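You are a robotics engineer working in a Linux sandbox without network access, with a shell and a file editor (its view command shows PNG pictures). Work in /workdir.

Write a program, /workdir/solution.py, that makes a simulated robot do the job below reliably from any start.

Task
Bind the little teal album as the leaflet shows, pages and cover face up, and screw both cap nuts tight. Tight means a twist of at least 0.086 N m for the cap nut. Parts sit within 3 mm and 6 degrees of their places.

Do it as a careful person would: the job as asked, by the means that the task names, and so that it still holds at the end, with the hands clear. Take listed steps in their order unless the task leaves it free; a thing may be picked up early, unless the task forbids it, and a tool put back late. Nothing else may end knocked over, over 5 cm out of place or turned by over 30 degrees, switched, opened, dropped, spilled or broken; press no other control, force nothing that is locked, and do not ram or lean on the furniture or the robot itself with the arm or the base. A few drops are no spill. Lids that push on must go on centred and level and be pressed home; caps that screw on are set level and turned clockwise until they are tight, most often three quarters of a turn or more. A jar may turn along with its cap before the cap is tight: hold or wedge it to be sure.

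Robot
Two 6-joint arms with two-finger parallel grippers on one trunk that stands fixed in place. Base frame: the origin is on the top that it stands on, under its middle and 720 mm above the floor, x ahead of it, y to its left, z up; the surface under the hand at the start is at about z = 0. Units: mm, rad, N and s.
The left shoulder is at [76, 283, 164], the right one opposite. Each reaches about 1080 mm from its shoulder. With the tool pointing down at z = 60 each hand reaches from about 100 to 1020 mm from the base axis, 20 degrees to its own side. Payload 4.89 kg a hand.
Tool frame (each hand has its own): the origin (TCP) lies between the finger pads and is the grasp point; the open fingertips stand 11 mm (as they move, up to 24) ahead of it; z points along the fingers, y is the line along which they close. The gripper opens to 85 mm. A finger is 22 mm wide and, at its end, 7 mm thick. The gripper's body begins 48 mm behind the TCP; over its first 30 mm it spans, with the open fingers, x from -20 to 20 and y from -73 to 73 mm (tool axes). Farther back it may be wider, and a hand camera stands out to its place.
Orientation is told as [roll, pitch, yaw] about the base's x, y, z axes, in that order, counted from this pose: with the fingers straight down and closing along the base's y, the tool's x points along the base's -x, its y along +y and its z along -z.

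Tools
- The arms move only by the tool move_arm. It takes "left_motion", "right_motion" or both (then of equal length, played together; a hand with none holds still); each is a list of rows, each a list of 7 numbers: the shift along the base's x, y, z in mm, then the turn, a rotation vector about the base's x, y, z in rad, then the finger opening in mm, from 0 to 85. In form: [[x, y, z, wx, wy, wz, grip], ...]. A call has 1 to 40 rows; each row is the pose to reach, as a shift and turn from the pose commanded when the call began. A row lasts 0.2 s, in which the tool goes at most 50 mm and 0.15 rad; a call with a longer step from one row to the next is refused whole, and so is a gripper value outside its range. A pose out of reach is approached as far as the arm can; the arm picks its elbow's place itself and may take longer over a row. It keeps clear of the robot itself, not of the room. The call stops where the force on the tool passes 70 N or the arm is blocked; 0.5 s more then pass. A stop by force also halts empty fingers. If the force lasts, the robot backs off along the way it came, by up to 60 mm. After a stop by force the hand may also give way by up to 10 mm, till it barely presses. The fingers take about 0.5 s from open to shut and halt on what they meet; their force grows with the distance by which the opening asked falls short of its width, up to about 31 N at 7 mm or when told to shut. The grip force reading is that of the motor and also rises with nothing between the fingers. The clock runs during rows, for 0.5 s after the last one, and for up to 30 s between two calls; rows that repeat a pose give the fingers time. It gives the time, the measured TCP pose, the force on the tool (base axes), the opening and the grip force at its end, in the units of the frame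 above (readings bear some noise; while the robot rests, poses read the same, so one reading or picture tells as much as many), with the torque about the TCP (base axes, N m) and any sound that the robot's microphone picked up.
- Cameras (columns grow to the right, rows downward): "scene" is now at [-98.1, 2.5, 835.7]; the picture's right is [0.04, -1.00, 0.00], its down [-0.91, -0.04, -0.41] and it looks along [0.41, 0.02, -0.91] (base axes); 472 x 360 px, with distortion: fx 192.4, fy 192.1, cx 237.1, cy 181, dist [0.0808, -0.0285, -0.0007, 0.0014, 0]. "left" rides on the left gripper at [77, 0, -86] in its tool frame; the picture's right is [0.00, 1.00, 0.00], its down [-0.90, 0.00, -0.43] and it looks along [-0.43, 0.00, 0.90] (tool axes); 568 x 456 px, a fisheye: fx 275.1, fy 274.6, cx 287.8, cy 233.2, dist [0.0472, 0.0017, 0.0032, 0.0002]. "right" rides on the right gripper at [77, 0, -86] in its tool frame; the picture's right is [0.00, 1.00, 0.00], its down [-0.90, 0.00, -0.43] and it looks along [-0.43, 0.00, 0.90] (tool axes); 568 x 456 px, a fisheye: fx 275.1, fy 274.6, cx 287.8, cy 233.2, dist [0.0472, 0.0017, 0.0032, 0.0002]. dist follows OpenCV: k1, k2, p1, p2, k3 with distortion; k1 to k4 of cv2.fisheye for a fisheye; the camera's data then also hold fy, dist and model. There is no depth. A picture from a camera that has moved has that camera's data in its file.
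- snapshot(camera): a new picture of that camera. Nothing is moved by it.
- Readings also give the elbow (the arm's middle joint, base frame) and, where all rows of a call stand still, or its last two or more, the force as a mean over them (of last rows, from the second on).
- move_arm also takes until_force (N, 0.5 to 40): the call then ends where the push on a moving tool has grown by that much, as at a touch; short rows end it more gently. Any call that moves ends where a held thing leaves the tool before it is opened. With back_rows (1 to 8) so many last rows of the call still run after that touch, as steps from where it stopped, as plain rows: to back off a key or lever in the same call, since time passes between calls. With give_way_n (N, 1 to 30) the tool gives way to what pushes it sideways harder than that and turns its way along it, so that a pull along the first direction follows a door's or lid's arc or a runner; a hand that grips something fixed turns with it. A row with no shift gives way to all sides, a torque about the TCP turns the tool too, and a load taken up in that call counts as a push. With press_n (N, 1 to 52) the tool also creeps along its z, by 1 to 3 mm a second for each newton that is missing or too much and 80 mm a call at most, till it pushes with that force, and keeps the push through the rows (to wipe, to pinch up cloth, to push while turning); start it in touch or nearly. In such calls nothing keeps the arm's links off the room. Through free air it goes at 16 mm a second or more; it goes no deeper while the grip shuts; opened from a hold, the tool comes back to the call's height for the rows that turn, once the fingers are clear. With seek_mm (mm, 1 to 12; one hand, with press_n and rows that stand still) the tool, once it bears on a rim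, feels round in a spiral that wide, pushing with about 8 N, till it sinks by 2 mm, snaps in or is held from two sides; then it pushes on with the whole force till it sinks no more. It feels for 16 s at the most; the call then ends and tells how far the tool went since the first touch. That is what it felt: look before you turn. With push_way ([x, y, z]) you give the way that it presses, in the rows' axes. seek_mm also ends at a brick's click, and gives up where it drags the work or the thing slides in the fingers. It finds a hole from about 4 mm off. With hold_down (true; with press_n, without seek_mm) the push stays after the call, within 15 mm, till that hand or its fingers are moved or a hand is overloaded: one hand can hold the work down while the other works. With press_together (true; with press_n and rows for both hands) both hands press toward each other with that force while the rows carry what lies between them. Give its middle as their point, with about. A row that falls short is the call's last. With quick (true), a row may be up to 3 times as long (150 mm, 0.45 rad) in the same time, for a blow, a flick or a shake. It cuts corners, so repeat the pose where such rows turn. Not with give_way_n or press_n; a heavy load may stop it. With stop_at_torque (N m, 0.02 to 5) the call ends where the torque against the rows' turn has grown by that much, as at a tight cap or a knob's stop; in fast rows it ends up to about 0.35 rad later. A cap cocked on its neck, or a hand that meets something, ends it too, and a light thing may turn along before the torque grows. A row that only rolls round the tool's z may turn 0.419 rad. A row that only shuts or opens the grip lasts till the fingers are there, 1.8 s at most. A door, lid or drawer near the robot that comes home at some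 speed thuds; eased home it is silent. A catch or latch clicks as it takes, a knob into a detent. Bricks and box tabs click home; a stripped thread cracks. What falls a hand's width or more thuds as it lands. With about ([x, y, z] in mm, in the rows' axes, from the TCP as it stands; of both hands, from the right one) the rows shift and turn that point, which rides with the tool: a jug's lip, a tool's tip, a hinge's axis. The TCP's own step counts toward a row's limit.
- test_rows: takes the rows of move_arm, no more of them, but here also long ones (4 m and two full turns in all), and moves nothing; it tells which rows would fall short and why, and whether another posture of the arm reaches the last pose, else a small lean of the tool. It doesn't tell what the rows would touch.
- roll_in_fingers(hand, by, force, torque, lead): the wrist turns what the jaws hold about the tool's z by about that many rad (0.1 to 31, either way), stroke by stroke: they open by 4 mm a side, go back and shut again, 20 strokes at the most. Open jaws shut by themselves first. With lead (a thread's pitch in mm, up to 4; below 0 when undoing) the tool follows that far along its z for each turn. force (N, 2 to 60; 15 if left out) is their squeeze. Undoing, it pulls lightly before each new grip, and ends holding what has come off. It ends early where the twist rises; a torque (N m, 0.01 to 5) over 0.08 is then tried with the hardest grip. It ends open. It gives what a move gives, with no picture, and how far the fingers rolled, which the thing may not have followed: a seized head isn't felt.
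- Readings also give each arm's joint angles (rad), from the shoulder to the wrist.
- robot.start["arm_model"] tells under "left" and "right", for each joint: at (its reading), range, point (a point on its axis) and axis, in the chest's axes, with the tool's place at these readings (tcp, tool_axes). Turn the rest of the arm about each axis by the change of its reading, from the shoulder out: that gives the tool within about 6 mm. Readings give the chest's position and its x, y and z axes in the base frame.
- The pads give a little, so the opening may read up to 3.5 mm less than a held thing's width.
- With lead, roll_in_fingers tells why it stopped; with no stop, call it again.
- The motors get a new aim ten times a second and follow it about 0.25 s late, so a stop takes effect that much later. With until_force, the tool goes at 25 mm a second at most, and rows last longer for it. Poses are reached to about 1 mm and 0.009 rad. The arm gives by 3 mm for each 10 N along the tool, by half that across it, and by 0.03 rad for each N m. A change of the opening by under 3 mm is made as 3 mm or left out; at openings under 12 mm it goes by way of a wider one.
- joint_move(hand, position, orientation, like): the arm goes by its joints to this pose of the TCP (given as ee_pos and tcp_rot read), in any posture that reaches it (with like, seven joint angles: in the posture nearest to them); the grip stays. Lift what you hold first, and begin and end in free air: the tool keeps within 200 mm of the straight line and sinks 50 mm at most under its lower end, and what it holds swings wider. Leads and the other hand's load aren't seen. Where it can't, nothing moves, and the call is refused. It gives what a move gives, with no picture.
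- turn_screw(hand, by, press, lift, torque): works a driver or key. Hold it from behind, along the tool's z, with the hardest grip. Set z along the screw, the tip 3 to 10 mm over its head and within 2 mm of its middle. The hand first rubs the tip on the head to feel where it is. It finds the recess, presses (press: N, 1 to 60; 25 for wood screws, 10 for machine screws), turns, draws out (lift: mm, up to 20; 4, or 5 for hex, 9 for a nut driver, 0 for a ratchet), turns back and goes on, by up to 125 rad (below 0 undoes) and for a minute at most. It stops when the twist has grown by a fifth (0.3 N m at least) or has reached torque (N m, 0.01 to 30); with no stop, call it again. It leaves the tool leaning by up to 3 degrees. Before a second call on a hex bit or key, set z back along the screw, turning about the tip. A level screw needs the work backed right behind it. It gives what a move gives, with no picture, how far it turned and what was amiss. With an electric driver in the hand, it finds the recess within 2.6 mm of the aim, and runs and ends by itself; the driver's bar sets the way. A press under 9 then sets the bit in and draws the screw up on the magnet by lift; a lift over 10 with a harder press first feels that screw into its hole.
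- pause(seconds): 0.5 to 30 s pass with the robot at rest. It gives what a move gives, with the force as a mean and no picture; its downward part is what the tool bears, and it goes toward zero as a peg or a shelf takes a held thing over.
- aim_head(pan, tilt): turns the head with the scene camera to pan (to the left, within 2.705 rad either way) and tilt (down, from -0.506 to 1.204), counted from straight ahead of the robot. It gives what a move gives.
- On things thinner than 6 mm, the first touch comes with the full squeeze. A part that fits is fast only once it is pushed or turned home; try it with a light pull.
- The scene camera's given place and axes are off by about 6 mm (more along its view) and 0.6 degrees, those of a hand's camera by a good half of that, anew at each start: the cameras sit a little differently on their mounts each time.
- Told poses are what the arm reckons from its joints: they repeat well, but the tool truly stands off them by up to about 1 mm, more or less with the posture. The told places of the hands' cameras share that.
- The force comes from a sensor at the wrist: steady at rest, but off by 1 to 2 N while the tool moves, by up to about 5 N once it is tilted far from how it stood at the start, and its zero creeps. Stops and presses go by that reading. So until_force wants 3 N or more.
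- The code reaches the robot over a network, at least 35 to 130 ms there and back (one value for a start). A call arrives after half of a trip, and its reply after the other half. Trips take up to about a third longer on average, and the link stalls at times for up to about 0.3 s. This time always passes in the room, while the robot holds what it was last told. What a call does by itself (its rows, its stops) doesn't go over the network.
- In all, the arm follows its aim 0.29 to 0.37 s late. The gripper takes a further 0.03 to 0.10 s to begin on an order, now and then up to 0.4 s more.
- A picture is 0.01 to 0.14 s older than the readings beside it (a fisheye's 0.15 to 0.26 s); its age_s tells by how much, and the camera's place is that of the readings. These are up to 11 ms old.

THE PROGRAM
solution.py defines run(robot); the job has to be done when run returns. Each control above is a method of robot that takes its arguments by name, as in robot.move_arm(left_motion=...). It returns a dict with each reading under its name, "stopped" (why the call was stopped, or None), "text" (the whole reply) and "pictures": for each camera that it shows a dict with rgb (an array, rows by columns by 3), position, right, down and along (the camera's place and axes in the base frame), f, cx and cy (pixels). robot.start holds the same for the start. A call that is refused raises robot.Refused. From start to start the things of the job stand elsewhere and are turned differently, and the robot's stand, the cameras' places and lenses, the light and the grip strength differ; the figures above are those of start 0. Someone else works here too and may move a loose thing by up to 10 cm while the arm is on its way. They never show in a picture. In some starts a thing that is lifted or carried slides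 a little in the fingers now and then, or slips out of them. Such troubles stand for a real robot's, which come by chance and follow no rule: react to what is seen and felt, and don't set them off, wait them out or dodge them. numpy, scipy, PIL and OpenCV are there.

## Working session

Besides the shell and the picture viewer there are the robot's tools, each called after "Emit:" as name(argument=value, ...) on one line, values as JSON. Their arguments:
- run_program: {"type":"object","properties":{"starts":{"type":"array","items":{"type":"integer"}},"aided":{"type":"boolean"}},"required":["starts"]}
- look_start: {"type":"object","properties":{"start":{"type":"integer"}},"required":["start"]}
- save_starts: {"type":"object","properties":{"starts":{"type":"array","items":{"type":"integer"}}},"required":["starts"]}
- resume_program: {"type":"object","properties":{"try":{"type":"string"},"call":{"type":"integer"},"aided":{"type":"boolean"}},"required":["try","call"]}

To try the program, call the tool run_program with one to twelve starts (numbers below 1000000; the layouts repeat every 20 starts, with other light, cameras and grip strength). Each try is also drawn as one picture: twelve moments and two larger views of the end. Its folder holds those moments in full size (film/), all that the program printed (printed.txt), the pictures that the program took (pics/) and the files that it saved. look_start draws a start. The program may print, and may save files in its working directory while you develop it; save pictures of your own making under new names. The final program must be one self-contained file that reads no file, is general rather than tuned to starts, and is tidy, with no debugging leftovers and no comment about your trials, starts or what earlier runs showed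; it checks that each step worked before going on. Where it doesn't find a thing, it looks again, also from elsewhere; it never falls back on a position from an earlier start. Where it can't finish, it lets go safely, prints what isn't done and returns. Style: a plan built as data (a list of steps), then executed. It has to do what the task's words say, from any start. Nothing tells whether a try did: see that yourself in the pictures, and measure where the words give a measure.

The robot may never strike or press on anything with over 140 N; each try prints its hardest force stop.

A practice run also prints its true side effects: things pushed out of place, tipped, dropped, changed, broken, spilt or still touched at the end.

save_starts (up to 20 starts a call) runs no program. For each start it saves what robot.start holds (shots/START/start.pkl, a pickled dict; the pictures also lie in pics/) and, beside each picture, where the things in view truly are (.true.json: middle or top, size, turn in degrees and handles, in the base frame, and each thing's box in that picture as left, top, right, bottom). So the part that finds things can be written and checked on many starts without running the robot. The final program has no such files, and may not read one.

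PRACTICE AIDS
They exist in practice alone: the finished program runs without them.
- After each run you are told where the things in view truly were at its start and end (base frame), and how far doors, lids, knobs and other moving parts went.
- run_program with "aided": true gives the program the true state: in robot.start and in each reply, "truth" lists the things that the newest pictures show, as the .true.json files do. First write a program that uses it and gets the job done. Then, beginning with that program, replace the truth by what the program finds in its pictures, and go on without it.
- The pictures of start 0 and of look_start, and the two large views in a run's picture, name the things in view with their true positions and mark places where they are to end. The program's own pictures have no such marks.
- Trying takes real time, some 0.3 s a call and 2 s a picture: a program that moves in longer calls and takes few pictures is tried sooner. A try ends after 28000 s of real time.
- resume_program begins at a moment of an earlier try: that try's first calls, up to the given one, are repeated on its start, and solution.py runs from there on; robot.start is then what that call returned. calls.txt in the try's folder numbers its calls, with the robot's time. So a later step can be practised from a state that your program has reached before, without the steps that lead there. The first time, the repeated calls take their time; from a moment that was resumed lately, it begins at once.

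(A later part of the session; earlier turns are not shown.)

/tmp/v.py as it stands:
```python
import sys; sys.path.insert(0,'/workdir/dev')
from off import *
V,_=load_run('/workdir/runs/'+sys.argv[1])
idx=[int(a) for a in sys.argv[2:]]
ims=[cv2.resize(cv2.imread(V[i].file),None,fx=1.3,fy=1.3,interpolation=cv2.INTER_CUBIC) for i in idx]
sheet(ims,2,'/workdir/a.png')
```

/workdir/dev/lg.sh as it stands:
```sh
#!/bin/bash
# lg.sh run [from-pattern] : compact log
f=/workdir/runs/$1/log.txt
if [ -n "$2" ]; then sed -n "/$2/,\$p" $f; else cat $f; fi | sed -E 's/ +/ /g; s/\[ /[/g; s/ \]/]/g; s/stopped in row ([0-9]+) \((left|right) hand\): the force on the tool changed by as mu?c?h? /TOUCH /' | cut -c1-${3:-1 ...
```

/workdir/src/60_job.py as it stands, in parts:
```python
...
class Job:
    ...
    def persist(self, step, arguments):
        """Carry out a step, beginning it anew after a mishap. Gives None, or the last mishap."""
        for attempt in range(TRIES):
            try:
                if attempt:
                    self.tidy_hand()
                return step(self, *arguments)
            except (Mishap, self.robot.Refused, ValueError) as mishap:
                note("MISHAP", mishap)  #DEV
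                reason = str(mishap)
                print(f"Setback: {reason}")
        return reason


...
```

```bash
cd /workdir; dev/lg.sh 050_start52 | sed -n '196,210p;240,256p'; dev/lg.sh 050_start32 | sed -n '264,300p'; dev/lg.sh 050_start37 | grep -n "stopped\|force" | grep -v gripped | head; dev/lg.sh 050_start37 | grep -n MISHAP
```

```text
 <cp 10 t=634.4>
[109] album right pink page [301.21 -65.31 15.9] hd -89.64 lean [-0. -0.] [0.91, 0.14]
[109] posts [0.47 0.07 0.74 0.07] [0.07 0.43 0.03 -0.56] [0.7, 0.76]
[111] inspect spacer strip [339.27 -73.52 11.57] hd 89.91 lean [-0.2 18.8] 0.99 
[111] push spacer strip [339.4 6.48 33.64] hd 89.91 lean [0. -0.] by [-0.13 -83. 0.] 
[111] feel None [339.25 6.94 38.1] hd 89.59 lean [0. -0.] [0.6, -0.8, 0.1]
[111] feel None [339.25 6.94 32.7] hd 89.59 lean [0. -0.] [0.5, -0.3, 0.3]
[111] feel TOUCH [339.65 4.44 32.9] hd 89.59 lean [0. -0.] [0.4, -1.0, -0.6]
[112] found spacer strip [339.53 -74.71 11.32] hd -90.05 lean [0.3 19.4] 1.0
[112] MISHAP the spacer strip had to be pushed clear first
 <cp 11 t=694.4>
[113] board watch ['left'] [2.03 -0.39 -0.] hd -0.08 lean [-0. -0.] 0.81 1.0 [1. 1. 1. nan]
[115] album right pink page [301.21 -68.33 15.9] hd -90.30 lean [-0. -0.] [0.87, 0.15]
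[115] posts [0.85 -3.13 0.14 -3.13] [0.33 -1.85 -0.25 -3.09] [0.71, 0.69]
[117] inspect spacer strip [339.51 -74.82 11.12] hd -90.00 lean [-0. 20.2] 1.0 
[131] board watch ['left'] [2.15 -0.13 -0.] hd -0.05 lean [-0. -0.] 0.81 1.0 [1. 1. 1. nan]
[133] album right pink page [301.29 -67.94 15.9] hd -90.32 lean [0. -0.] [0.91, 0.14]
[133] posts [0.48 -0.2 0.19 -0.2] [-0.18 0.7 -0. -0.21] [0.67, 0.74]
[135] inspect spacer strip [340.73 -74.48 11.38] hd 90.04 lean [-0.1 15.6] 1.0 
[135] push spacer strip [340.78 -154.48 33.64] hd -89.96 lean [0. -0.] by [-0.05 83. -0.] 
[135] feel None [341.35 -154.16 37.5] hd -90.22 lean [0.1 0.1] [-0.1, -0.1, -0.4]
[135] feel None [341.35 -154.26 32.9] hd -89.70 lean [0.1 0.1] [0.2, -0.6, 0.1]
[135] feel TOUCH [340.95 -144.86 32.8] hd -89.70 lean [0.1 0.1] [0.4, -0.5, -0.4]
[136] found spacer strip [342.07 -64.36 11.2] hd -90.13 lean [-1. 10.7] 1.0
[136] MISHAP the spacer strip had to be pushed clear first
 <cp 15 t=950.8>
[137] board watch ['left'] [2.04 -0.19 -0.] hd -0.08 lean [-0. -0.] 0.81 1.0 [1. 1. 1. nan]
[139] album right pink page [301.24 -68.21 15.9] hd -90.32 lean [-0. -0.] [0.91, 0.15]
[139] posts [0.55 -0.57 0.13 -0.56] [0. 0.66 -0.21 -0.48] [0.74, 0.69]
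[141] inspect spacer strip [341.7 -64.34 10.39] hd -90.03 lean [-0.3 12.9] 1.0 
[141] MISHAP there is no room to grasp the spacer strip
 <cp 16 t=986.3>
[143] ===== thread the spacer strip onto the posts
 <cp 14 t=945.6>
[145] album right pink page [301.02 -64.84 16.3] hd -90.15 lean [-0. 0.] [0.82, 0.16]
[145] posts [0.95 -0.41 0.81 -0.41] [-0.09 0.14 0.14 -1.03] [0.73, 0.68]
[147] shifted cap nut [248.34 -42.59 18.84] hd 90.00 lean [-0. -0.] to [246.88 -39.52 20.1] hd 90.00 lean [-0. -0.] 0.81
[147] inspect spacer strip [338.51 -76.75 12.56] hd 89.93 lean [0.1 18.3] 0.99 
[147] push spacer strip [316.78 -139.73 34.14] hd 179.96 lean [0. -0.] by [28. -0.02 -0.] 
[147] feel None [316.37 -140.01 38.1] hd -179.89 lean [0.1 -0.1] [-1.1, 0.6, 2.3]
[147] feel TOUCH [316.87 -139.61 34.] hd -179.89 lean [0.2 -0.1] [-1.4, 0.0, 3.0]
[147] feel None [344.57 -139.51 34.] hd -179.89 lean [0.2 -0.1] [-1.1, 0.2, 1.9]
[148] shifted cream page [392.2 47. 17.84] hd -89.88 lean [7.7 -0.1] to [390.16 45.33 19.15] hd -89.79 lean [8.2 -0.2] 0.99
[148] found spacer strip [342. -76.63 10.9] hd -86.32 lean [1.9 1.] 1.0
[148] MISHAP the spacer strip had to be pushed clear first
 <cp 15 t=998.1>
[149] board watch ['left'] [0.41 0.55 -0.] hd 0.09 lean [-0. 0.] 0.8 1.0 [1. 1. 1. nan]
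[151] album right pink page [301.01 -64.66 16.3] hd -89.73 lean [-0. -0.] [0.78, 0.15]
[151] posts [0.29 0.36 0.88 0.36] [-0.49 0.96 -0.15 -0.55] [0.7, 0.73]
[153] shifted spacer strip [342. -76.63 10.9] hd -86.32 lean [1.9 1.] to [341.89 -75.79 13.99] hd -86.36 lean [3.2 1.4] 0.98
[153] inspect spacer strip [342.02 -76.44 10.82] hd -86.35 lean [1.1 1.] 0.99 
[153] push spacer strip [336.92 3.39 34.14] hd 93.65 lean [0. -0.] by [3.38 -52.89 -0.] 
[153] feel None [337.07 2.89 38.6] hd 93.71 lean [0.1 0.] [-1.3, -0.2, 1.6]
[153] feel None [337.57 3.69 34.] hd 93.71 lean [0.1 0.1] [-1.2, -1.1, 4.0]
[153] feel TOUCH [337.27 -4.21 34.2] hd 93.71 lean [0.1 0.1] [-1.0, -0.4, 3.1]
[154] found spacer strip [342.04 -82.98 13.72] hd -86.30 lean [3.8 0.] 0.96
[154] MISHAP the spacer strip had to be pushed clear first
 <cp 16 t=1043.8>
[155] board watch ['left'] [0.4 0.45 0.] hd 0.08 lean [0. 0.] 0.8 1.0 [1. 1. 1. nan]
[157] album right pink page [301.12 -64.15 16.3] hd -89.74 lean [0. -0.] [0.75, 0.14]
[157] posts [0.72 0.51 0.71 0.51] [-0.12 0.42 -0.23 -1.18] [0.75, 0.58]
[158] shifted spacer strip [342.04 -82.98 13.72] hd -86.30 lean [3.8 0.] to [342.34 -83.39 11.52] hd -86.21 lean [1.6 2.1] 1.0
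[159] shifted spacer strip [342.34 -83.39 11.52] hd -86.21 lean [1.6 2.1] to [342.28 -82.81 13.7] hd -86.26 lean [3. 2.] 0.97
[159] inspect spacer strip [342.32 -83.29 11.55] hd -86.25 lean [1.6 1.8] 0.98 
[159] grasp [347.6 -153.2 33.7] hd 92.87 lean [29.1 3.4] open 22.0 grounded True cost 4.01
[160] last look [342.78 -83.42 12.57] hd -86.34 lean [0.2 -2.3] 1.0
[160] feel None [347.97 -155.51 36.9] hd 92.97 lean [29. 3.2] [-0.2, 0.5, 1.8]
[160] feel TOUCH [347.57 -152.81 32.9] hd 92.97 lean [29. 3.2] [-0.1, 0.6, 2.2]
[160] gripped opening 9.2 force 0.1 [-0.3, 0.4, 2.0] short -0.76
347:[182] MISHAP the right hand was stopped: stopped in row 6 (right hand): the held thing left the tool; the commanded pose is now the measured one
33:[25] MISHAP the yellow page did not stay on the posts
43:[28] MISHAP the yellow page had to be pushed clear first
53:[33] MISHAP the fingers did not take hold of the yellow page
64:[38] MISHAP the yellow page had to be pushed clear first
76:[44] MISHAP the yellow page had to be taken off the album first
118:[66] MISHAP the spacer strip did not stay on the posts
165:[92] MISHAP the pink page did not stay on the posts
175:[95] MISHAP the pink page had to be pushed clear first
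187:[101] MISHAP the pink page had to be taken off the album first
220:[118] MISHAP the spacer strip had to be pushed clear first
231:[124] MISHAP the spacer strip had to be pushed clear first
242:[130] MISHAP the spacer strip had to be pushed clear first
253:[136] MISHAP the spacer strip had to be pushed clear first
265:[142] MISHAP the spacer strip had to be pushed clear first
278:[149] MISHAP the spacer strip sits askew in the fingers
303:[161] MISHAP the spacer strip did not stay on the posts
312:[165] MISHAP the spacer strip had to be pushed clear first
323:[171] MISHAP the spacer strip had to be pushed clear first
335:[178] MISHAP the spacer strip sits askew in the fingers
347:[182] MISHAP the right hand was stopped: stopped in row 6 (right hand): the held thing left the tool; the commanded pose is now the measured one
389:[207] MISHAP the cream page did not stay on the posts
427:[226] MISHAP the front cover did not stay on the posts
```

```bash
cd /workdir; for r in runs/04[2-7]_*; do echo "$(basename $r): $(grep -c Setback $r/printed.txt) | $(grep Setback $r/printed.txt | sed 's/Setback: //; s/the right hand was stopped: stopped in row [0-9]* (right hand): //; s/the left hand was stopped: stopped in row [0-9]* (left hand): //; s/; the commanded pose is now the measured one//' | tr '\n' ';' | cut -c1-260)"; done
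```

```text
042_start70: 0 | 
042_start73: 0 | 
042_start74: 0 | 
042_start75: 0 | 
042_start76: 0 | 
042_start77: 0 | 
042_start78: 0 | 
042_start79: 0 | 
043_start79: 0 | 
043_start81: 0 | 
043_start82: 0 | 
043_start83: 0 | 
043_start84: 0 | 
043_start85: 0 | 
043_start86: 0 | 
043_start87: 0 | 
044_start84: 0 | 
045_start88: 0 | 
045_start89: 0 | 
045_start90: 0 | 
045_start91: 0 | 
045_start92: 0 | 
045_start93: 0 | 
045_start94: 0 | 
045_start95: 0 | 
045_start96: 0 | 
045_start97: 0 | 
046_start100: 0 | 
046_start101: 3 | the cream page sits askew in the fingers;the cap nut has moved;the cap nut has to be stood level first;
046_start102: 0 | 
046_start103: 0 | 
046_start104: 0 | 
046_start105: 0 | 
046_start106: 0 | 
046_start107: 1 | the cap nut has to be stood level first;
046_start118: 0 | 
046_start119: 3 | the spacer strip sits askew in the fingers;the cap nut has moved;the cap nut has to be stood level first;
047_start108: 1 | the cap nut has to be stood level first;
047_start109: 2 | the held thing left the tool;the held thing left the tool;
047_start110: 1 | the cap nut has to be stood level first;
047_start111: 3 | the yellow page had to be pushed clear first;the yellow page slipped out of the fingers;the pink page had to be pushed clear first;
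047_start112: 0 | 
047_start113: 1 | the cap nut has to be stood level first;
047_start114: 3 | the cream page is no longer where it was;the cream page had to be pushed clear first;the cap nut has to be stood level first;
047_start115: 0 | 
047_start116: 2 | the cap nut has moved;the cap nut is no longer where it was;
047_start117: 9 | the held thing left the tool;the spacer strip slipped out of the fingers;the cream page had to be pushed clear first;the fingers did not take hold of the cream page;the cream page had to be pushed clear first;the cream page sits askew in the fingers;the cream 
```

```bash
cd /workdir; dev/lg.sh 050_start57 | grep -n -A22 "left the tool" | cut -c1-200 | tail -50; cat src/30_finding.py
```

```text
257:[136] MISHAP the right hand was stopped: stopped in row 5 (right hand): the held thing left the tool; the commanded pose is now the measured one
258- <cp 13 t=743.3>
259-[137] board watch ['left'] [-1.04 1.07 0.] hd -0.02 lean [0. 0.] 0.9 0.94 [0.81 1. 1. nan]
260-[139] on posts? [321.53 -63.02 24.15] hd -90.11 lean [0.1 4.5] 0.17 rise [5.28 5.2]
261-[139] TRUE spacer strip [([318.0, -63.0, 31.0], -90.0, 70), ([321.0, -64.0, 13.0], 90.0, 0)] seat [320.99 -63.15 18.9] reject
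262-[143] shifted cap nut [213.05 -138.01 11.6] hd -0.00 lean [-0. 0.] to [213.73 -139. 15.84] hd -0.00 lean [-0. 0.] 0.9
263-[157] shifted cream page [343.17 89.74 13.26] hd 62.75 lean [5.4 10.6] to [342.93 88.73 17.71] hd 62.92 lean [4.3 8.8] 1.0
264-[160] shifted cream page [342.93 88.73 17.71] hd 62.92 lean [4.3 8.8] to [343.61 90.72 13.71] hd 62.77 lean [4.4 9.8] 1.0
265-[160] MISHAP no spacer strip is to be seen
266- <cp 14 t=874.9>
267-[161] board watch ['right'] [-1.41 0.01 0.] hd 0.01 lean [0. 0.] 0.98 0.93 [0.81 1. nan 1.]
268-[181] shifted cream page [343.61 90.72 13.71] hd 62.77 lean [4.4 9.8] to [342.98 88.35 18.03] hd 62.95 lean [4.5 9.] 0.98
269-[181] MISHAP no spacer strip is to be seen
270- <cp 15 t=996.2>
271-[182] board watch ['left'] [-0.84 0.51 -0.] hd -0.03 lean [-0. -0.] 0.9 0.92 [0.75 1. 1. nan]
272-[185] shifted cream page [342.98 88.35 18.03] hd 62.95 lean [4.5 9.] to [342.7 90.67 15.57] hd 62.94 lean [5.2 9.4] 0.94
273-[199] shifted cream page [342.7 90.67 15.57] hd 62.94 lean [5.2 9.4] to [342.92 88.29 17.52] hd 62.95 lean [4.4 9.1] 1.0
274-[202] shifted cream page [342.92 88.29 17.52] hd 62.95 lean [4.4 9.1] to [343.29 90.58 13.98] hd 62.78 lean [4.4 9.6] 1.0
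275-[202] MISHAP no spacer strip is to be seen
276- <cp 16 t=1116.8>
277-[203] board watch ['right'] [-1.55 0. 0.] hd 0.03 lean [0. -0.] 0.98 0.97 [0.9 1. nan 1.]
278-[206] shifted cap nut [227.94 25.09 17.6] hd 0.00 lean [-0. 0.] to [228.19 26.82 20.13] hd 0.00 lean [-0. 0.] 0.93
279-[223] shifted cream page [343.29 90.58 13.98] hd 62.78 lean [4.4 9.6] to [342.98 88.46 17.93] hd 62.92 lean [4.3 9.] 0.99
# ---------------------------------------------------------------- finding parts

PLAN_STEP = 2.0
PLAN_HEIGHT = 13.0


def peaks(scores, spacing, count, floor):
    """Row and column of the highest local maxima."""
    tops = cv2.dilate(scores, np.ones((spacing, spacing), np.uint8))
    found = np.argwhere((scores >= tops) & (scores > floor))
    return [tuple(spot) for spot in found[np.argsort(-scores[tuple(found.T)])][:count]]


def mean_under(image, mask):
    return cv2.filter2D(image, -1, (mask / mask.sum()).astype(np.float32), borderType=cv2.BORDER_CONSTANT)


def patch_hints(kind, points, like):
    """Poses at which a patch of the part's colour and size stands out from what is round it."""
    offsets = np.arange(-42, 43) * PLAN_STEP
    x, y = np.meshgrid(offsets, offsets)
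    headings = [0.0] if kind is NUT else np.arange(36) * np.pi / 36
    scores = []
    for heading in headings:
        cos, sin = np.cos(heading), np.sin(heading)
        beyond = np.maximum(np.abs(x * cos + y * sin) - kind.length / 2, np.abs(y * cos - x * sin) - kind.width / 2)
        if kind is NUT:
            beyond = np.hypot(x, y) - kind.width / 2
        scores.append(mean_under(like, beyond < -1) - 1.2 * mean_under(like, (beyond > 3) & (beyond < 10)))
    best, which = np.max(scores, 0), np.argmax(scores, 0)
    return [Part(kind, level(points[spot] + UP * NUT_DOME * (kind is NUT), headings[which[spot]]), best[spot])
            for spot in peaks(best, 11, 4, 0.1)]


def hole_hints(points, like, brightness):
    """Poses of a strip between two dark holes: on wood, its colour does not show it."""
    depth = cv2.GaussianBlur(brightness, None, 2.5) - cv2.GaussianBlur(brightness, None, 0.6)
    scores = depth * cv2.GaussianBlur(like, None, 2.0)
    hints = []
    for first, second in itertools.combinations(peaks(scores, 7, 25, 0.015), 2):
        span = points[second] - points[first]
        line = np.linspace(first, second, 24)[3:-3].round().astype(int)
        between = np.percentile(like[tuple(line.T)], 25)
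        if abs(np.linalg.norm(span) - 2 * HOLE_X) < 12 and between > 0.3:
            hints.append(Part(SPACER, level(points[first] + span / 2, np.arctan2(span[1], span[0])),
                              4 * between * min(scores[first], scores[second])))
    return sorted(hints, key=lambda hint: -hint.score)[:3]


def hints_in(view, kind):
    points, colours, seen = view.plan(PLAN_HEIGHT, PLAN_STEP)
    tints = tint_of(colours, view.grey).astype(np.float32)
    like = (likeness(tints, kind) * seen).astype(np.float32)
    hints = patch_hints(kind, points, like)
    if kind is SPACER:
        hints += hole_hints(points, like, tints[..., 2].copy())
    return hints


def face_marks(kind):
    """Points of the top face that bear its plain colour, and points that must not."""
    if kind is NUT:
        return grid((-5, -2.5, 0, 2.5, 5), (-5, -2.5, 0, 2.5, 5), [-1]), np.zeros((0, 3))
    along = (-60, -52, -28, -20, -12, -4, 4, 12, 20, 28, 52, 60)
    if kind is SPACER:
        return grid(along, (-3, 3), [0]), grid((-HOLE_X, HOLE_X), [0], [-0.5])
    plain, marks = grid(along, (16, 23), [0]), grid((-HOLE_X, HOLE_X), [POST_Y], [0])
    middle = grid((-24, -12, 0, 12, 24), (-18, -9, 0), [0])
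    if kind is BACK:
        return middle, grid((-HOLE_X, HOLE_X), [POST_Y], (POST_HEIGHT - 6, POST_HEIGHT - 2))
    if kind is FRONT:
        return plain, np.vstack([marks, marks, middle])
    if kind.relief:
        return plain, np.vstack([marks, grid((-40, 0, 40), (-16, -2), [kind.relief])])
    return plain, marks


def face_match(kind, pose, views, screens=()):
    """From 0 to 1: how well the face at this pose shows the part's colour and print."""
    plain, marks = (placed(pose, points) for points in face_marks(kind))
    matches = []
    for view in views:
        seen = view.sees(plain, screens)
        if seen.mean() < 0.3 or view.facing(pose) < 0.3:
            continue
        tints = tint_of(view.colours(plain[seen]), view.grey)
        own, spread = np.median(tints, 0), (0.16, 0.2, 0.35)
        if kind is NUT:
            shine = np.ptp(np.percentile(tints[:, 2], (20, 80)))
            match = min(1.0, shine / 0.35) * min(1.0, 1.2 * np.mean(tints[:, 1] < 0.5 * own[1]))
        else:
            match = np.mean(np.linalg.norm((tints - own) / spread, axis=1) < 1)
        match *= min(1.0, 2 * np.sqrt(likeness(own, kind)))
        shown = marks[view.sees(marks, screens)] if len(marks) else marks
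        if len(shown):
            tints = tint_of(view.colours(shown), view.grey)
            match *= 0.3 + 0.7 * np.mean(np.clip(np.linalg.norm((tints - own) / spread, axis=1) - 0.3, 0, 1))
        matches.append(match)
    return float(np.mean(matches)) if matches else 0.0


def nearest_views(pose, views, count=3):
    showing = [view for view in views if view.sees(placed(pose, grid((-8, 8), (-8, 8), [0]))).mean() > 0.6]
    return sorted(showing, key=lambda view: np.linalg.norm(view.camera[:3, 3] - pose[:3, 3]))[:count]


def measured(kind, pose, views, reaches=(8, 5, 3, 2), freedom=LOOSE, screens=()):
    """The part fitted to the views from this first guess, with a score from 0 to 1."""
    fit = fit_outline(kind, pose, views, reaches, freedom, screens)
    return Part(kind, fit.pose, fit.support * face_match(kind, fit.pose, views, screens) * min(1.0, 2 * fit.seen))


def shows_thread(pose, views):
    """Whether the nut's upper face is its flat foot with the dark thread, not its shiny dome."""
    votes = []
    for view in views:
        rim, middle = (tint_of(view.colours(placed(pose, radius * ring(12))), view.grey)[:, 2] for radius in (6.0, 1.2))
        votes.append(np.ptp(np.percentile(rim, (15, 85))) < 0.3 and np.median(rim) - np.median(middle) > 0.5)
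    return np.mean(votes) >= 0.5


def stands_out(pose, views):
    """From 0 to 1: how much of a ring round the nut is plainly less yellow than the nut itself."""
    shares = []
    for view in views:
        own, round_it = (tint_of(view.colours(placed(pose, radius * ring(16) - 3 * UP)), view.grey)[:, 1]
                         for radius in (3, 15))
        shares.append(np.mean(round_it > 0.6 * np.median(own)))
    return float(np.mean(shares))


def on_its_side(pose, views, screens):
    """The nut as it would lie on its side near this pose."""
    lying = frame((NUT.thickness / 2, 0, NUT.width / 2 - NUT.thickness), turn((0, np.pi / 2, 0)))
    fits = {heading: fit_outline(UPTURNED_NUT, level(pose[:3, 3], heading) @ lying, views, (7, 5, 3, 2), (1, 6, 6), screens)
            for heading in np.arange(16) * np.pi / 8}
    heading, fit = max(fits.items(), key=lambda item: item[1].support)
    pose = fit.pose @ inverse(lying)
    score = fit.support * fit.seen * face_match(NUT, pose, views, screens) * stands_out(pose, views) ** 2
    return Part(NUT, pose, score, tipped=1)


def sighted(kind, pose, views, reaches=(8, 5, 3, 2), screens=()):
    """The loose part as measured from this guess; a nut may be upside down or on its side."""
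    part = measured(kind, pose, views, reaches, screens=screens)
    if kind is not NUT or not views:
        return part
    fit = fit_outline(UPTURNED_NUT, pose, views, reaches, screens=screens)
    if fit.support > 0.6 and shows_thread(fit.pose, views):
        return Part(NUT, fit.pose, fit.support * min(1.0, 2 * fit.seen), tipped=2)
    if part.score < 0.6 and shows_thread(pose, views):
        return Part(NUT, pose, 0.4, tipped=2)    # glare on the flat foot may hide its outline
    if part.score < 0.72 and face_match(NUT, part.pose, views, screens) > 0.4:
        lying = on_its_side(at_height(part.pose, pose[2, 3]), views, screens)
        return lying if lying.score > part.score + 0.1 else part
    return part


def in_fingers(expected, view):
    """The held part as the view shows it: where it is expected, unless it has plainly slid.
    One view does not tell how far off a nut is, so a nut is taken to slide only up or down."""
    kind = expected.kind

    def fitted(pose, reaches, freedom):
        fit = fit_outline(kind, pose, [view], reaches, freedom)
        return Part(kind, fit.pose, float(np.nanmean(fit.sides)))
    best = steady = fitted(expected.pose, (2.5, 2), HELD)
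    pivot = frame(placed(view.tool, (0, 0, tip_reach(view.opening) - 3)), view.tool[:3, :3])
    slides, freedom = ([(0, 0)], SINKING) if kind is NUT \
        else (grid((0, -7, 7, -15, 15), (0, -0.12, 0.12, -0.26, 0.26, -0.45, 0.45)), SLIDING)
    for shift, pitch in sorted(slides, key=lambda slide: abs(slide[0]) + 50 * abs(slide[1])):
        if best.score > 0.76:
            break
        guess = pivot @ frame((shift, 0, 0), turn((0, pitch, 0))) @ inverse(pivot) @ expected.pose
        slid = fitted(fitted(guess, (9, 6, 4, 3), freedom).pose, (2, 2), freedom)
        if slid.score > max(best.score, steady.score + 0.12, 0.55):
            best = slid
    return best


def examined(hint, views, screens):
    """The best of the ways in which the part could lie at this hint."""
    kind, views = hint.kind, nearest_views(hint.pose, views, 1 if hint.kind is BACK else 3)
    if kind is NUT:
        turns = [(0, 0, 0)]
    elif kind is SPACER:
        turns = [(0, 0, 0), (0, 0.25, 0), (0, -0.25, 0), (0.9, 0, 0), (-0.9, 0, 0), (1.3, 0, 0), (-1.3, 0, 0)]
    else:
        turns = [(0, 0, 0), (0, 0, np.pi)]
    best = Part(kind, hint.pose)
    for vector in turns:
        part = sighted(kind, hint.pose @ frame(axes=turn(vector)), views, (9, 7, 5, 3, 2), screens)
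        if part.score > best.score and -3 < part.middle[2] < 45:
            best = part
        if best.score > 0.8:
            break
    return best


def same_place(first, second):
    local = placed(inverse(first.pose), second.middle)
    return abs(local[0]) < 0.4 * first.kind.length + 5 and abs(local[1]) < 0.5 * first.kind.width + 2 \
        and (first.kind is NUT or abs(first.pose[:3, 0] @ second.pose[:3, 0]) > 0.9)


def find(kind, views, screens=()):
    """All parts of that kind in the views, but for those behind the screens; the surest first."""
    hints = sorted((hint for view in views for hint in hints_in(view, kind)), key=lambda hint: -hint.score)
    found = []
    for hint in hints[:16]:
        if not any(part.score > 0.7 and same_place(part, hint) for part in found):
            found.append(examined(hint, views, screens))
    parts = []
    for part in sorted(found, key=lambda part: -part.score):
        if part.score > 0.1 and not any(same_place(other, part) for other in parts):
            parts.append(part)
    return parts


def find_leaflet(board, views):
    """The middle of the leaflet's foot: a pale strip on the wood behind the board."""
    x, y = np.meshgrid(np.arange(-380, 381, 2.0), np.arange(BOARD.width / 2 + 2, 290, 2.0))
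    points = placed(board, np.stack([x, y, np.full_like(x, 2 - BOARD.thickness)], -1))
    pale = []
    for view in views:
        tints = tint_of(view.colours(points), view.grey)
        paleness = np.clip((tints[..., 1] - tints[..., 0] + 0.46) / 0.14, 0, 1)
        pale.append(np.where(view.sees(points), paleness, 1.0))
    pale = np.sort(pale, 0)[:2].mean(0).astype(np.float32)
    along, behind = np.meshgrid(np.abs(np.arange(-115, 116) * 2.0), np.arange(-15, 16) * 2.0)
    end, strip = LEAFLET_LENGTH / 2, behind > 0
    scores = mean_under(pale, strip & (along < end)) + mean_under(pale, strip & (along < end) & (along > end - 20)) \
        - mean_under(pale, strip & (along > end)) - mean_under(pale, ~strip & (behind > -10) & (along < end))
    row, column = np.unravel_index(scores.argmax(), scores.shape)
    if scores[row, column] < 0.7:
        return None
    return board @ frame((x[row, column], y[row, column], -BOARD.thickness))
```

```bash
cd /workdir; python3 /tmp/v.py 050_start57 137 138 139 140
```

```text
(no output)
```

View /workdir/a.png

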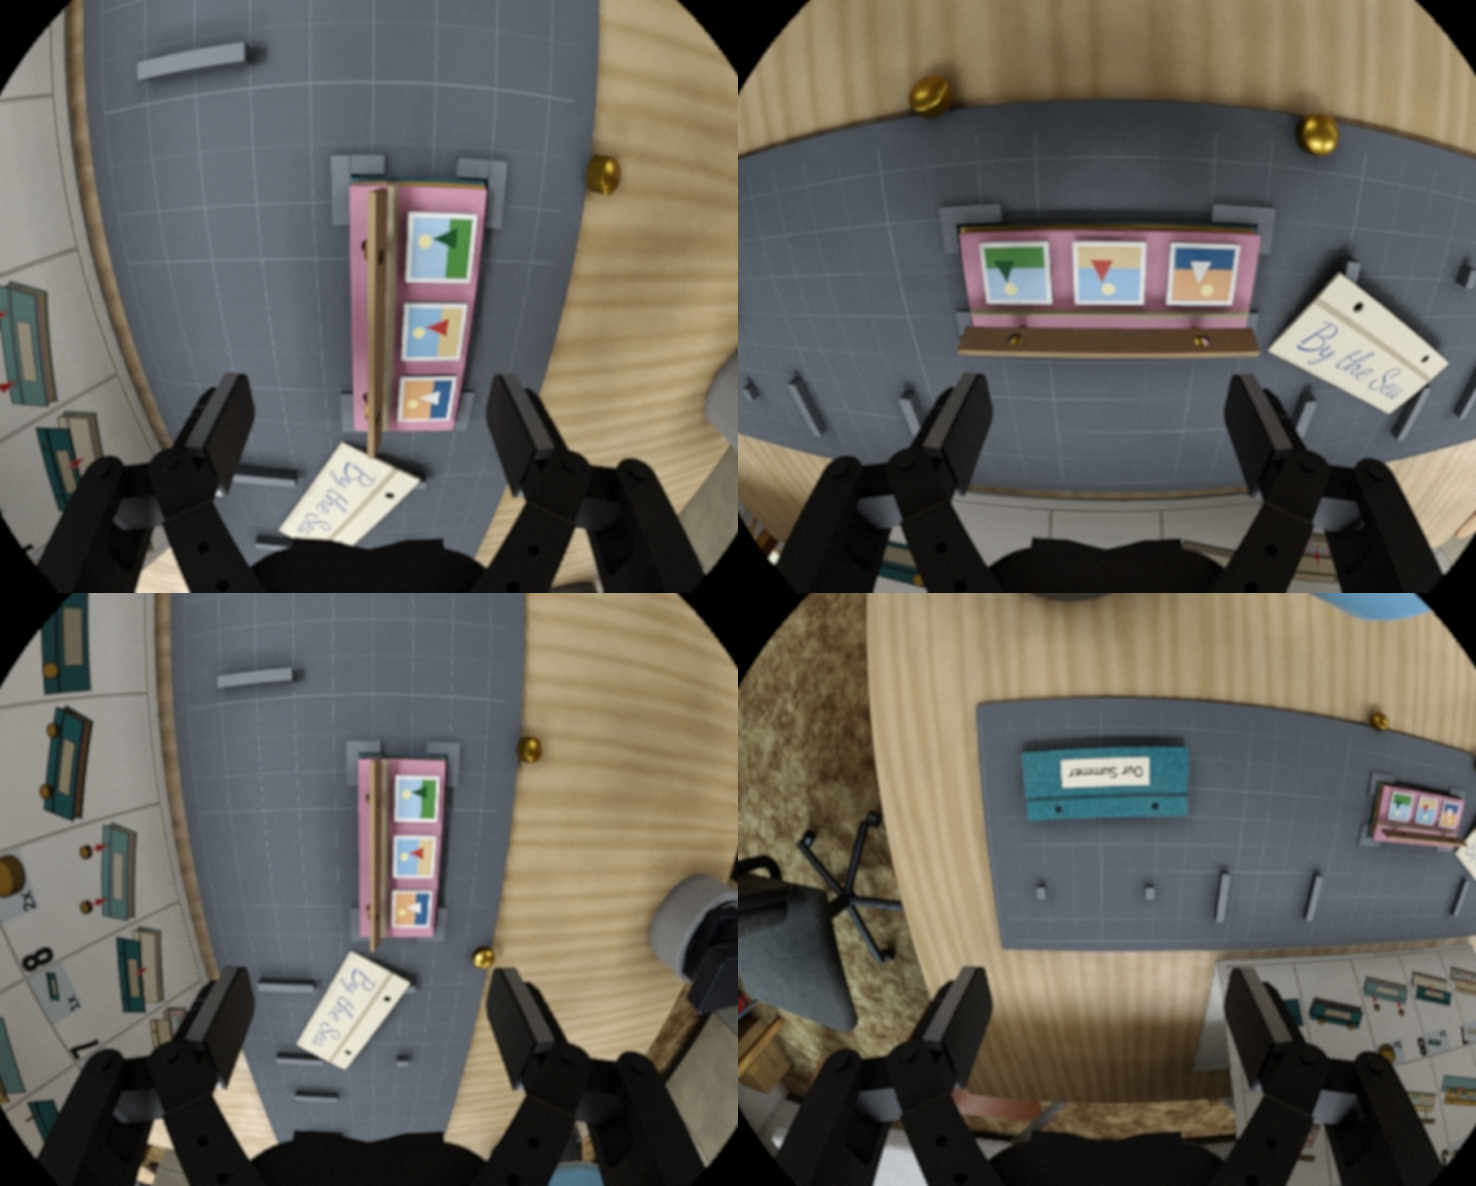

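```bash
cd /workdir; rm -rf /tmp/src_050; cp -r src /tmp/src_050; cat dev/sub.py; cat dev/drop.py; cat dev/truth.py; cat dev/hook.py | head -90; grep -n "^LOOSE\|^THREADED\|^LYING\|^HELD\|^SLIDING\|^SINKING\|^ADRIFT\|^FIXED" src/*.py
```

```text
def sub(f,a,b):
    f='/workdir/src/'+{'g':'10_geometry','v':'20_vision','f':'30_finding','h':'40_hand','b':'50_bench','j':'60_job'}.get(f,f)+'.py'
    s=open(f).read(); assert s.count(a)==1,(f,a,s.count(a)); open(f,'w').write(s.replace(a,b))
def between(f,a,z,b):
    """replace from the start of a up to (not including) z"""
    f='/workdir/src/'+{'g':'10_geometry','v':'20_vision','f':'30_finding','h':'40_hand','b':'50_bench','j':'60_job'}.get(f,f)+'.py'
    s=open(f).read(); assert s.count(a)==1,(f,a,s.count(a)); i=s.index(a); k=s.index(z,i+len(a)) if z else len(s)
    open(f,'w').write(s[:i]+b+s[k:])

_carry = Job.carry_to_album
_DROPS = {}
def _drop_carry(self, hand, place):
    rng = _T.setdefault('rng', np.random.default_rng(int(abs(self.robot.start['left_ee_pos'][0]) * 10 + self.robot.start['pictures']['left']['f'] * 1000)))
    step = _T['step']; _DROPS[step] = _DROPS.get(step, 0) + 1
    if _DROPS[step] > 1:
        return _carry(self, hand, place)
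    goal = hand.jig @ place @ inverse(hand.load.pose)
    way = self.route(hand, goal)
    poses = hand.path(way, 8.0)
    near = [i for i, p in enumerate(poses) if np.linalg.norm((p - goal)[:2, 3]) < 120]
    i = rng.choice(near) if rng.random() < 0.6 else rng.integers(len(poses))
    spot = poses[i]
    if rng.random() < 0.6:
        for _ in range(20):
            other = frame(spot[:3, 3] + (*rng.uniform(-45, 45, 2), 0), turn(UP * rng.uniform(-0.5, 0.5)) @ spot[:3, :3])
            if self.bench.allows(hand, other, spare=4) and self.route(hand, other):
                spot = other; break
    self.travel(hand, spot)
    note('DROP', hand.load.kind.name, desc(inverse(hand.jig) @ spot @ hand.load.pose))
    hand.set_grip(hand.load.kind.width + 10)
    raise Mishap('dropped on purpose')
Job.carry_to_album = _drop_carry
_thread = Job.thread
def _posts_first(self, kind):
    if kind in (YELLOW, FRONT) and _DROPS.get(_T['step'], 0) == 0:
        hand = self.use(self.hand_for(self.locate(kind).middle)); jig = hand.jig; self.find_posts(hand); hand.jig = jig
    return _thread(self, kind)
for _i, (_n, _f, _a) in enumerate(PLAN):
    if _f is _thread: PLAN[_i] = (_n, _posts_first, _a)

_NAMES = {BACK: 'back cover', FRONT: 'front cover', YELLOW: 'yellow album page', PINK: 'pink album page', CREAM: 'cream album page', SPACER: 'spacer strip'}
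_CASES = []
_lop = Job.leaf_on_posts
def _hook_lop(self, hand, kind):
    part = _lop(self, hand, kind)
    seat = self.seat(hand, kind)
    things = self.robot.snapshot(camera=hand.name).get('truth', [])
    things = things['things'] if isinstance(things, dict) else things
    near = [t for t in things if t['name'] == _NAMES[kind] and np.linalg.norm(np.array(t['centre'][:2]) - seat[:2, 3]) < 60]
    near.sort(key=lambda t: -t['centre'][2])
    note('TRUE', kind.name, [(t['centre'], t['yaw'], t['tilt']) for t in near], 'seat', seat[:3, 3], 'ACCEPT' if part else 'reject')
    _CASES.append(dict(n=len(_META), kind=kind.name, seat=seat, near=near, height=self.bench.height, pics=len(_CASES)))
    _pickle.dump(_CASES, open('cases.pkl', 'wb'))
    return part
Job.leaf_on_posts = _hook_lop


# ---- development hook
import pickle as _pickle, time as _time, traceback as _tb
_LOG = open('log.txt', 'w'); _META = []; _T = {}
def note(*a):
    np.set_printoptions(precision=2, suppress=True, linewidth=250)
    print(f'[{len(_META)}]', *a, file=_LOG); _LOG.flush()
def desc(p): return f"{p[:3,3].round(2)} hd {np.degrees(heading_of(p)):.2f} lean {np.degrees(lean_to(p[:3,2] * np.sign(p[2,2])))[:2].round(1)}"
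_look = Hand.look
def _hook_look(self):
    v = _look(self)
    _META.append(dict(hand=self.name, eye=v.eye, **{k: x for k, x in v.__dict__.items() if k not in ('eye', 'rgb')}))
    return v
Hand.look = _hook_look
def _dump(extra=None):
    out = [{k: x for k, x in m.items() if k != 'eye'} for m in _META]
    eyes = {m['hand']: dict(m['eye'].__dict__) for m in _META}
    _pickle.dump(dict(views=out, eyes=eyes, extra=extra), open('meta.pkl', 'wb'))
_KINDS = {k.name: k for k in (BACK, FRONT, YELLOW, PINK, CREAM, SPACER, NUT)}
_JOB = []; _STATES = []
_bench_init = Bench.__init__
def _hook_bench(self, board, leaflet, wanted):
    _bench_init(self, board, leaflet, wanted); self._leaflet_pose = leaflet
Bench.__init__ = _hook_bench
def _pp(p): return p and (p.kind.name, p.pose, p.score, p.failures)
def _up(t): return t and Part(_KINDS[t[0]], *t[1:])
def checkpoint(tag):
    job = _JOB[0]; b = job.bench
    if b is None: return
    st = dict(tag=tag, time=max(h.reply['time'] for h in job.hands), step=_T.get('step', 0), busy=job.busy and job.busy.name,
              hands=[dict(bias=h.bias, aim=h.aim, grip=h.grip, eye=dict(h.eye.__dict__), jig=h.jig, load=_pp(h.load)) for h in job.hands],
              board=b.board, leaflet=b._leaflet_pose, bound=[_pp(p) for p in b.bound], loose=[_pp(p) for p in b.loose])
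    _STATES.append(_pickle.dumps(st)); _pickle.dump(_STATES, open('states.pkl', 'wb'))
    _dump()
    print(f'   <cp {len(_STATES) - 1} t={st["time"]}>', file=_LOG)
_job_init = Job.__init__
RESUME = None
def _hook_job(self, robot, wanted):
    if RESUME and not all(n in robot.start.get('pictures', {}) for n in ('left', 'right')):
        robot.start['pictures'] = {n: dict(position=[0, 0, 0], right=[1, 0, 0], down=[0, 1, 0], along=[0, 0, 1]) for n in ('left', 'right')}
    _job_init(self, robot, wanted); _JOB.append(self)
    if RESUME:
        st = _pickle.loads(RESUME[min(RESUME, key=lambda t: abs(t - robot.start['time']))])
        for h, d in zip(self.hands, st['hands']):
            h.bias, h.aim, h.grip, h.jig, h.load = d['bias'], d['aim'], d['grip'], d['jig'], _up(d['load']); h.eye.__dict__.update(d['eye'])
            if h.name == st['busy']: self.busy = h
        self.bench = Bench(st['board'], st['leaflet'], wanted)
        for t in st['bound']: self.bench.bind(_up(t))
        self.bench.loose = [_up(t) for t in st['loose']]
        del PLAN[:st['step']]; _T['step'] = st['step'] - 1
        Job.board_stays = lambda self: True
        if st['tag'] == 'mishap': self.tidy_hand()
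Job.__init__ = _hook_job
_note = note
def note(*a):
    _note(*a)
    if a[0] == '=====':
        _T['step'] = _T.get('step', -1) + 1; checkpoint('step')
    elif a[0] == 'MISHAP': checkpoint('mishap')
_run = run
def run(robot):
    try:
        _run(robot)
    except Exception:
        note(_tb.format_exc()); print(_tb.format_exc()[-600:])
    finally:
        _dump()
src/20_vision.py:209:FIXED = 1e-4
src/20_vision.py:210:LOOSE = (6.0, 6.0, 6.0, 0.2, 0.2, 0.2)
src/20_vision.py:211:LYING = (10.0, 10.0, FIXED, FIXED, FIXED, 0.1)
src/20_vision.py:212:ADRIFT = (100.0, 100.0, FIXED, FIXED, FIXED, 0.2)
src/20_vision.py:213:HELD = (0.5, 0.3, 0.4, 0.01, 0.005, 0.008)
src/20_vision.py:214:SLIDING = (6.0, 0.4, 6.0, 0.03, 0.2, 0.01)
src/20_vision.py:215:SINKING = (0.3, 0.4, 6.0, FIXED, FIXED, FIXED)
src/20_vision.py:216:THREADED = (0.4, 0.4, 3.0, 0.05, 0.03, 0.008)
```

```bash
cd /workdir; cat src/20_vision.py
```

```text
# ---------------------------------------------------------------- pictures

def tint_of(rgb, grey):
    """Redness, blueness and brightness of colours, as logs relative to the board's grey."""
    logs = np.log((np.maximum(rgb, 0) + 4) / (grey + 4))
    return np.stack([logs[..., 0] - logs[..., 1], logs[..., 2] - logs[..., 1], logs.mean(-1)], -1)


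def likeness(tints, kind):
    """From 0 to 1: how much these tints look like that kind of part."""
    red, blue, _ = kind.tint
    spread = (0.07 + 0.2 * abs(red), 0.07 + 0.3 * abs(blue),
              1.0 if kind.bevels else 0.22 if kind is CREAM else 0.4)
    return np.exp(-0.5 * (((tints - kind.tint) / spread) ** 2).sum(-1))


class Eye:
    """A hand camera: where it sits on the tool, as told and as measured, and its colour cast."""

    def __init__(self, mount):
        self.mount = mount
        self.error = np.eye(4)
        self.grey, self.doubt = np.array([95.0, 105.0, 113.0]), 0.22

    def learn_grey(self, views):
        self.grey, self.doubt = np.median([view.grey for view in views], 0), 0.08


def told_camera(picture):
    axes = np.stack([picture["right"], picture["down"], picture["along"]], 1)
    return frame(picture["position"], Rotation.from_matrix(axes).as_matrix())


class View:
    """One picture from a hand camera."""

    def __init__(self, picture, eye, opening):
        self.rgb = np.asarray(picture["rgb"], np.float32)
        self.told = told_camera(picture)
        self.focal = np.array([picture["f"], picture["fy"]])
        self.centre = np.array([picture["cx"], picture["cy"]])
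        self.lens = np.r_[np.asarray(picture["dist"], float)[3::-1], 1.0]
        self.eye, self.opening = eye, opening

    @cached_property
    def grey(self):
        """The board's colour in this picture: the commonest dull colour below the camera."""
        _, colours, seen = self.plan(BOARD.thickness, 4, 160)
        red, blue, bright = tint_of(colours[seen], self.eye.grey).T
        dull = colours[seen][(np.abs(red) < self.eye.doubt) & (np.abs(blue) < 0.8 * self.eye.doubt) & (np.abs(bright) < 0.6)]
        return np.median(dull, 0) if len(dull) > 200 else self.eye.grey

    @property
    def camera(self):
        return self.told @ self.eye.error

    @property
    def tool(self):
        return self.told @ inverse(self.eye.mount)

    def project(self, points):
        local = placed(inverse(self.camera), points)
        angle = np.arctan2(np.linalg.norm(local[..., :2], axis=-1), local[..., 2])
        radius = angle * np.polyval(self.lens, angle ** 2)
        return self.centre + self.focal * unit(local[..., :2]) * radius[..., None]

    def pixels(self, spots):
        spots = np.atleast_2d(np.asarray(spots, np.float32).T).T
        sheet = spots.reshape(-1, spots.shape[-2], 2)
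        found = cv2.remap(self.rgb, sheet, None, cv2.INTER_CUBIC, borderMode=cv2.BORDER_REPLICATE)
        return found.reshape(*spots.shape[:-1], 3)

    def colours(self, points):
        return self.pixels(self.project(points))

    def sees(self, points, screens=()):
        """Which points lie in the picture, not hidden by the gripper or the given boxes."""
        spots = self.project(points)
        size = np.array(self.rgb.shape[1::-1])
        seen = ((spots > 4) & (spots < size - 5)).all(-1)
        seen &= np.linalg.norm((spots - self.centre) / self.focal, axis=-1) < 1.08
        eye = self.camera[:3, 3]
        for box in [*self.gripper(), *screens]:
            seen &= box.entry(eye, points - eye) >= 1
        return seen

    def facing(self, pose):
        """How squarely the face at this pose is turned to the camera, from -1 to 1."""
        return unit(self.camera[:3, 3] - pose[:3, 3]) @ pose[:3, 2]

    def gripper(self):
        tool, gap, tip = self.tool, self.opening / 2 + 0.8, tip_reach(self.opening)
        boxes = [Box.spanning(tool, (-22, 22), (-45, 45), (-120, -54))]
        for side in (-1, 1):
            for x, y, z in ((12.5, (gap, gap + 8), (tip - 15, tip + 1.5)),
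                            (12.5, (gap, gap + 14), (tip - 42, tip - 15)),
                            (21, (gap, gap + 33), (tip - 62, tip - 36)),
                            (21, (min(gap, 18), 75), (-70, tip - 50))):
                boxes.append(Box.spanning(tool, (-x, x), side * np.array(y), z))
        return boxes

    def plan(self, z, step, reach=260):
        """The picture redrawn from straight above on a level plane: points, colours, seen."""
        offsets = np.arange(-reach, reach + step, step)
        x, y = np.meshgrid(offsets + self.camera[0, 3], offsets + self.camera[1, 3])
        points = np.stack([x, y, np.full_like(x, z)], -1)
        return points, self.colours(points), self.sees(points)


# ---------------------------------------------------------------- fitting outlines

def flat_outline(kind):
    """Points on the top face's rim and holes, the way out of the face at each, and which
    side (0 to 3) or hole (4, 5) each belongs to."""
    points, outward, groups = [], [], []
    along = np.linspace(-1, 1, 32) * (kind.length / 2 - 3)
    across = np.linspace(-1, 1, 14 if kind.width > 20 else 6) * (kind.width / 2 - 2.5)
    for index, side in enumerate((-1, 1)):
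        rims = [(grid(along, [side * kind.width / 2], [0]), [0, side, 0], index),
                (grid([side * kind.length / 2], across, [0]), [side, 0, 0], 2 + index)]
        if kind.hole_y is not None:
            rims.append((ring(12) * HOLE_RADIUS + [side * HOLE_X, kind.hole_y, 0], -ring(12), 4 + index))
        for rim, way, group in rims:
            points.append(rim)
            outward.append(np.broadcast_to(way, rim.shape))
            groups.append(np.full(len(rim), group))
    return np.concatenate(points), np.concatenate(outward), np.concatenate(groups)


def round_outline(kind, eye):
    """A round part's silhouette from this place (in its own frame): points, way out, way along."""
    radius, top, bottom = kind.width / 2, -kind.bevels[0], kind.bevels[1] - kind.thickness
    wall_seen = ring(32) @ eye > radius
    points, along = [], []
    for z, face_seen in ((top, eye[2] > top), (bottom, eye[2] < bottom)):
        rim = ring(32)[wall_seen != face_seen]
        points.append(rim * radius + UP * z)
        along.append(np.cross(UP, rim))
    distance = np.hypot(*eye[:2])
    if distance > 4 * radius:
        for side in (-1, 1):
            angle = np.arctan2(eye[1], eye[0]) + side * np.arccos(radius / distance)
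            points.append(grid([radius * np.cos(angle)], [radius * np.sin(angle)],
                               np.linspace(bottom + 1.5, top - 1.5, 5)))
            along.append(np.tile(UP, (5, 1)))
    points = np.concatenate(points)
    return points, unit(points - UP * (top + bottom) / 2), np.concatenate(along)


def outline(kind, pose, view):
    """A part's outline in the base frame. Where a side face shows, the edge is blurred:
    `blur` is that face's width in pixels."""
    eye = placed(inverse(pose), view.camera[:3, 3])
    if kind.bevels:
        points, outward, along = round_outline(kind, eye)
        groups, blur = np.zeros(len(points), int), np.zeros(len(points))
    else:
        points, outward, groups = flat_outline(kind)
        along = np.cross(UP, outward)
        facing = np.maximum(0, ((eye - points) * outward).sum(1))
        blur = kind.thickness * view.focal[0] * facing / ((eye - points) ** 2).sum(1)
        points = points - UP * (0.3 * kind.thickness * (facing > 0))[:, None]
    return placed(pose, points), outward @ pose[:3, :3].T, along @ pose[:3, :3].T, groups, blur


def find_edges(view, kind, points, outward, along, reach):
    """Look up to `reach` pixels across each outline point for the place where the part's
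    colour ends. Gives those places, the directions looked along and the contrast there."""
    spots = view.project(points)
    tangent = unit(view.project(points + 0.1 * along) - spots)
    normal = tangent[:, ::-1] * [1, -1]
    normal *= np.sign(((view.project(points + 0.1 * outward) - spots) * normal).sum(1))[:, None]
    steps = np.arange(-reach - 3, reach + 3.1, 0.25)
    line = spots[:, None] + steps[:, None] * normal[:, None]
    profile = sum(view.pixels(line + k * tangent[:, None]) for k in (-1, 0, 1)) / 3
    like = likeness(tint_of(profile, view.grey), kind)[:, steps < reach - 2.5]
    own = like >= 0.7 * np.percentile(like, 85)
    if kind.bevels:
        profile = 300 * (profile + 2) / (profile + 2).sum(-1, keepdims=True)
    grey = unit(view.grey)
    profile = profile - (1 - kind.pallor) * (profile @ grey)[..., None] * grey
    colour = np.median(profile[:, steps < reach - 2.5][own], 0)
    away = np.linalg.norm(profile - colour, axis=-1)
    middle = np.arange(12, len(steps) - 12)
    score = (away[:, middle + 4] - away[:, middle - 4]) \
        / (1 + (away[:, middle - 10] / (0.22 * np.linalg.norm(colour))) ** 4) \
        * np.exp(-0.5 * (steps[middle] / (1.2 * reach)) ** 2)
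    best, rows = middle[score.argmax(1)], np.arange(len(points))
    near = profile[rows[:, None], best[:, None] + np.arange(-12, 13)]
    away = np.linalg.norm(near - near[:, 1:5].mean(1, keepdims=True), axis=-1)
    rise = away[:, 10:-4] - away[:, 4:-10]
    peak = rise[:, 1:-1].argmax(1) + 1
    before, at, after = rise[rows, peak - 1], rise[rows, peak], rise[rows, peak + 1]
    fraction = np.clip(0.5 * (before - after) / np.minimum(before - 2 * at + after, -1e-6), -1, 1)
    offset = steps[best] + 0.25 * (peak - 5 + fraction)
    return spots + offset[:, None] * normal, normal, np.minimum(at, 2 * score.max(1))


@dataclass
class Fit:
    """An outline laid on pictures. `support` is the share of its visible points that met
    an edge, overall and for each side and hole; `seen` is the share of it in view."""
    pose: np.ndarray
    support: float
    sides: np.ndarray
    seen: float


FIXED = 1e-4
LOOSE = (6.0, 6.0, 6.0, 0.2, 0.2, 0.2)
LYING = (10.0, 10.0, FIXED, FIXED, FIXED, 0.1)
ADRIFT = (100.0, 100.0, FIXED, FIXED, FIXED, 0.2)
HELD = (0.5, 0.3, 0.4, 0.01, 0.005, 0.008)
SLIDING = (6.0, 0.4, 6.0, 0.03, 0.2, 0.01)
SINKING = (0.3, 0.4, 6.0, FIXED, FIXED, FIXED)
THREADED = (0.4, 0.4, 3.0, 0.05, 0.03, 0.008)


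def fit_outline(kind, pose, views, reaches=(8, 5, 3, 2), freedom=LOOSE, screens=(), eye=None):
    """Move the pose till the part's outline lies on the edges in all views. `freedom` is how
    far it may be off, along and about its own axes. With `eye`, that camera's mounting is
    fitted too. Shiny brass looks larger or smaller with the light, so its size is left free."""
    freedom, swell = ((*freedom[:3], FIXED, FIXED, FIXED), 1.0) if kind.bevels else (freedom, FIXED)
    stiffness = 1 / np.r_[freedom, [5.0] * 3 + [0.01] * 3 if eye else [1e-6] * 6, swell] ** 2
    travel, axes = np.zeros(13), pose[:3, :3]
    for reach in reaches:
        rows, misses, contrasts, groups, blurs, total = [], [], [], [], [], 0
        for view in views:
            points, outward, along, group, blur = outline(kind, pose, view)
            seen = view.sees(points, screens)
            total = max(total, len(points))
            if seen.sum() < 6:
                continue
            points = points[seen]
            edges, normal, contrast = find_edges(view, kind, points, outward[seen], along[seen], reach)
            spots, camera = view.project(points), view.camera
            slope = np.stack([((view.project(points + 0.05 * axis) - spots) * normal).sum(1) / 0.05
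                              for axis in np.eye(3)], 1)
            rows.append(np.hstack([slope @ axes, np.cross(points - pose[:3, 3], slope) @ axes, -slope @ camera[:3, :3],
                                   -np.cross(points - camera[:3, 3], slope) @ camera[:3, :3], np.ones((len(points), 1))]))
            misses.append(((edges - spots) * normal).sum(1) - travel[12])
            contrasts.append(contrast)
            groups.append(group[seen])
            blurs.append(blur[seen])
        if not rows:
            return Fit(pose, 0.0, np.zeros(6), 0.0)
        seen = max(map(len, rows)) / total
        rows, misses, contrasts, groups, blurs = map(np.concatenate, (rows, misses, contrasts, groups, blurs))
        trust, step = np.clip((contrasts - 4) / 16, 0, 1) / (1 + blurs ** 2), np.zeros(13)
        for scale in np.geomspace(reach, 0.25 * reach, 8):
            weight = 2 * trust / (1 + ((misses - rows @ step) / (scale + 0.3 * blurs)) ** 2) ** 2
            step = np.linalg.solve((rows.T * weight) @ rows + np.diag(stiffness),
                                   (rows.T * weight) @ misses - stiffness * travel)
        travel += step
        pose = frame(pose[:3, 3] + axes @ step[:3], turn(axes @ step[3:6]) @ pose[:3, :3])
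        if eye:
            eye.error = eye.error @ frame(step[6:9], turn(step[9:12]))
    met = (np.abs(misses - rows @ step) < 0.9 + 0.4 * blurs) & (contrasts > 7) & (abs(travel[12]) < 1.6)
    sides = np.array([met[groups == k].mean() if (groups == k).sum() > 2 else np.nan for k in range(6)])
    return Fit(pose, float(met.mean()), sides, seen)
```

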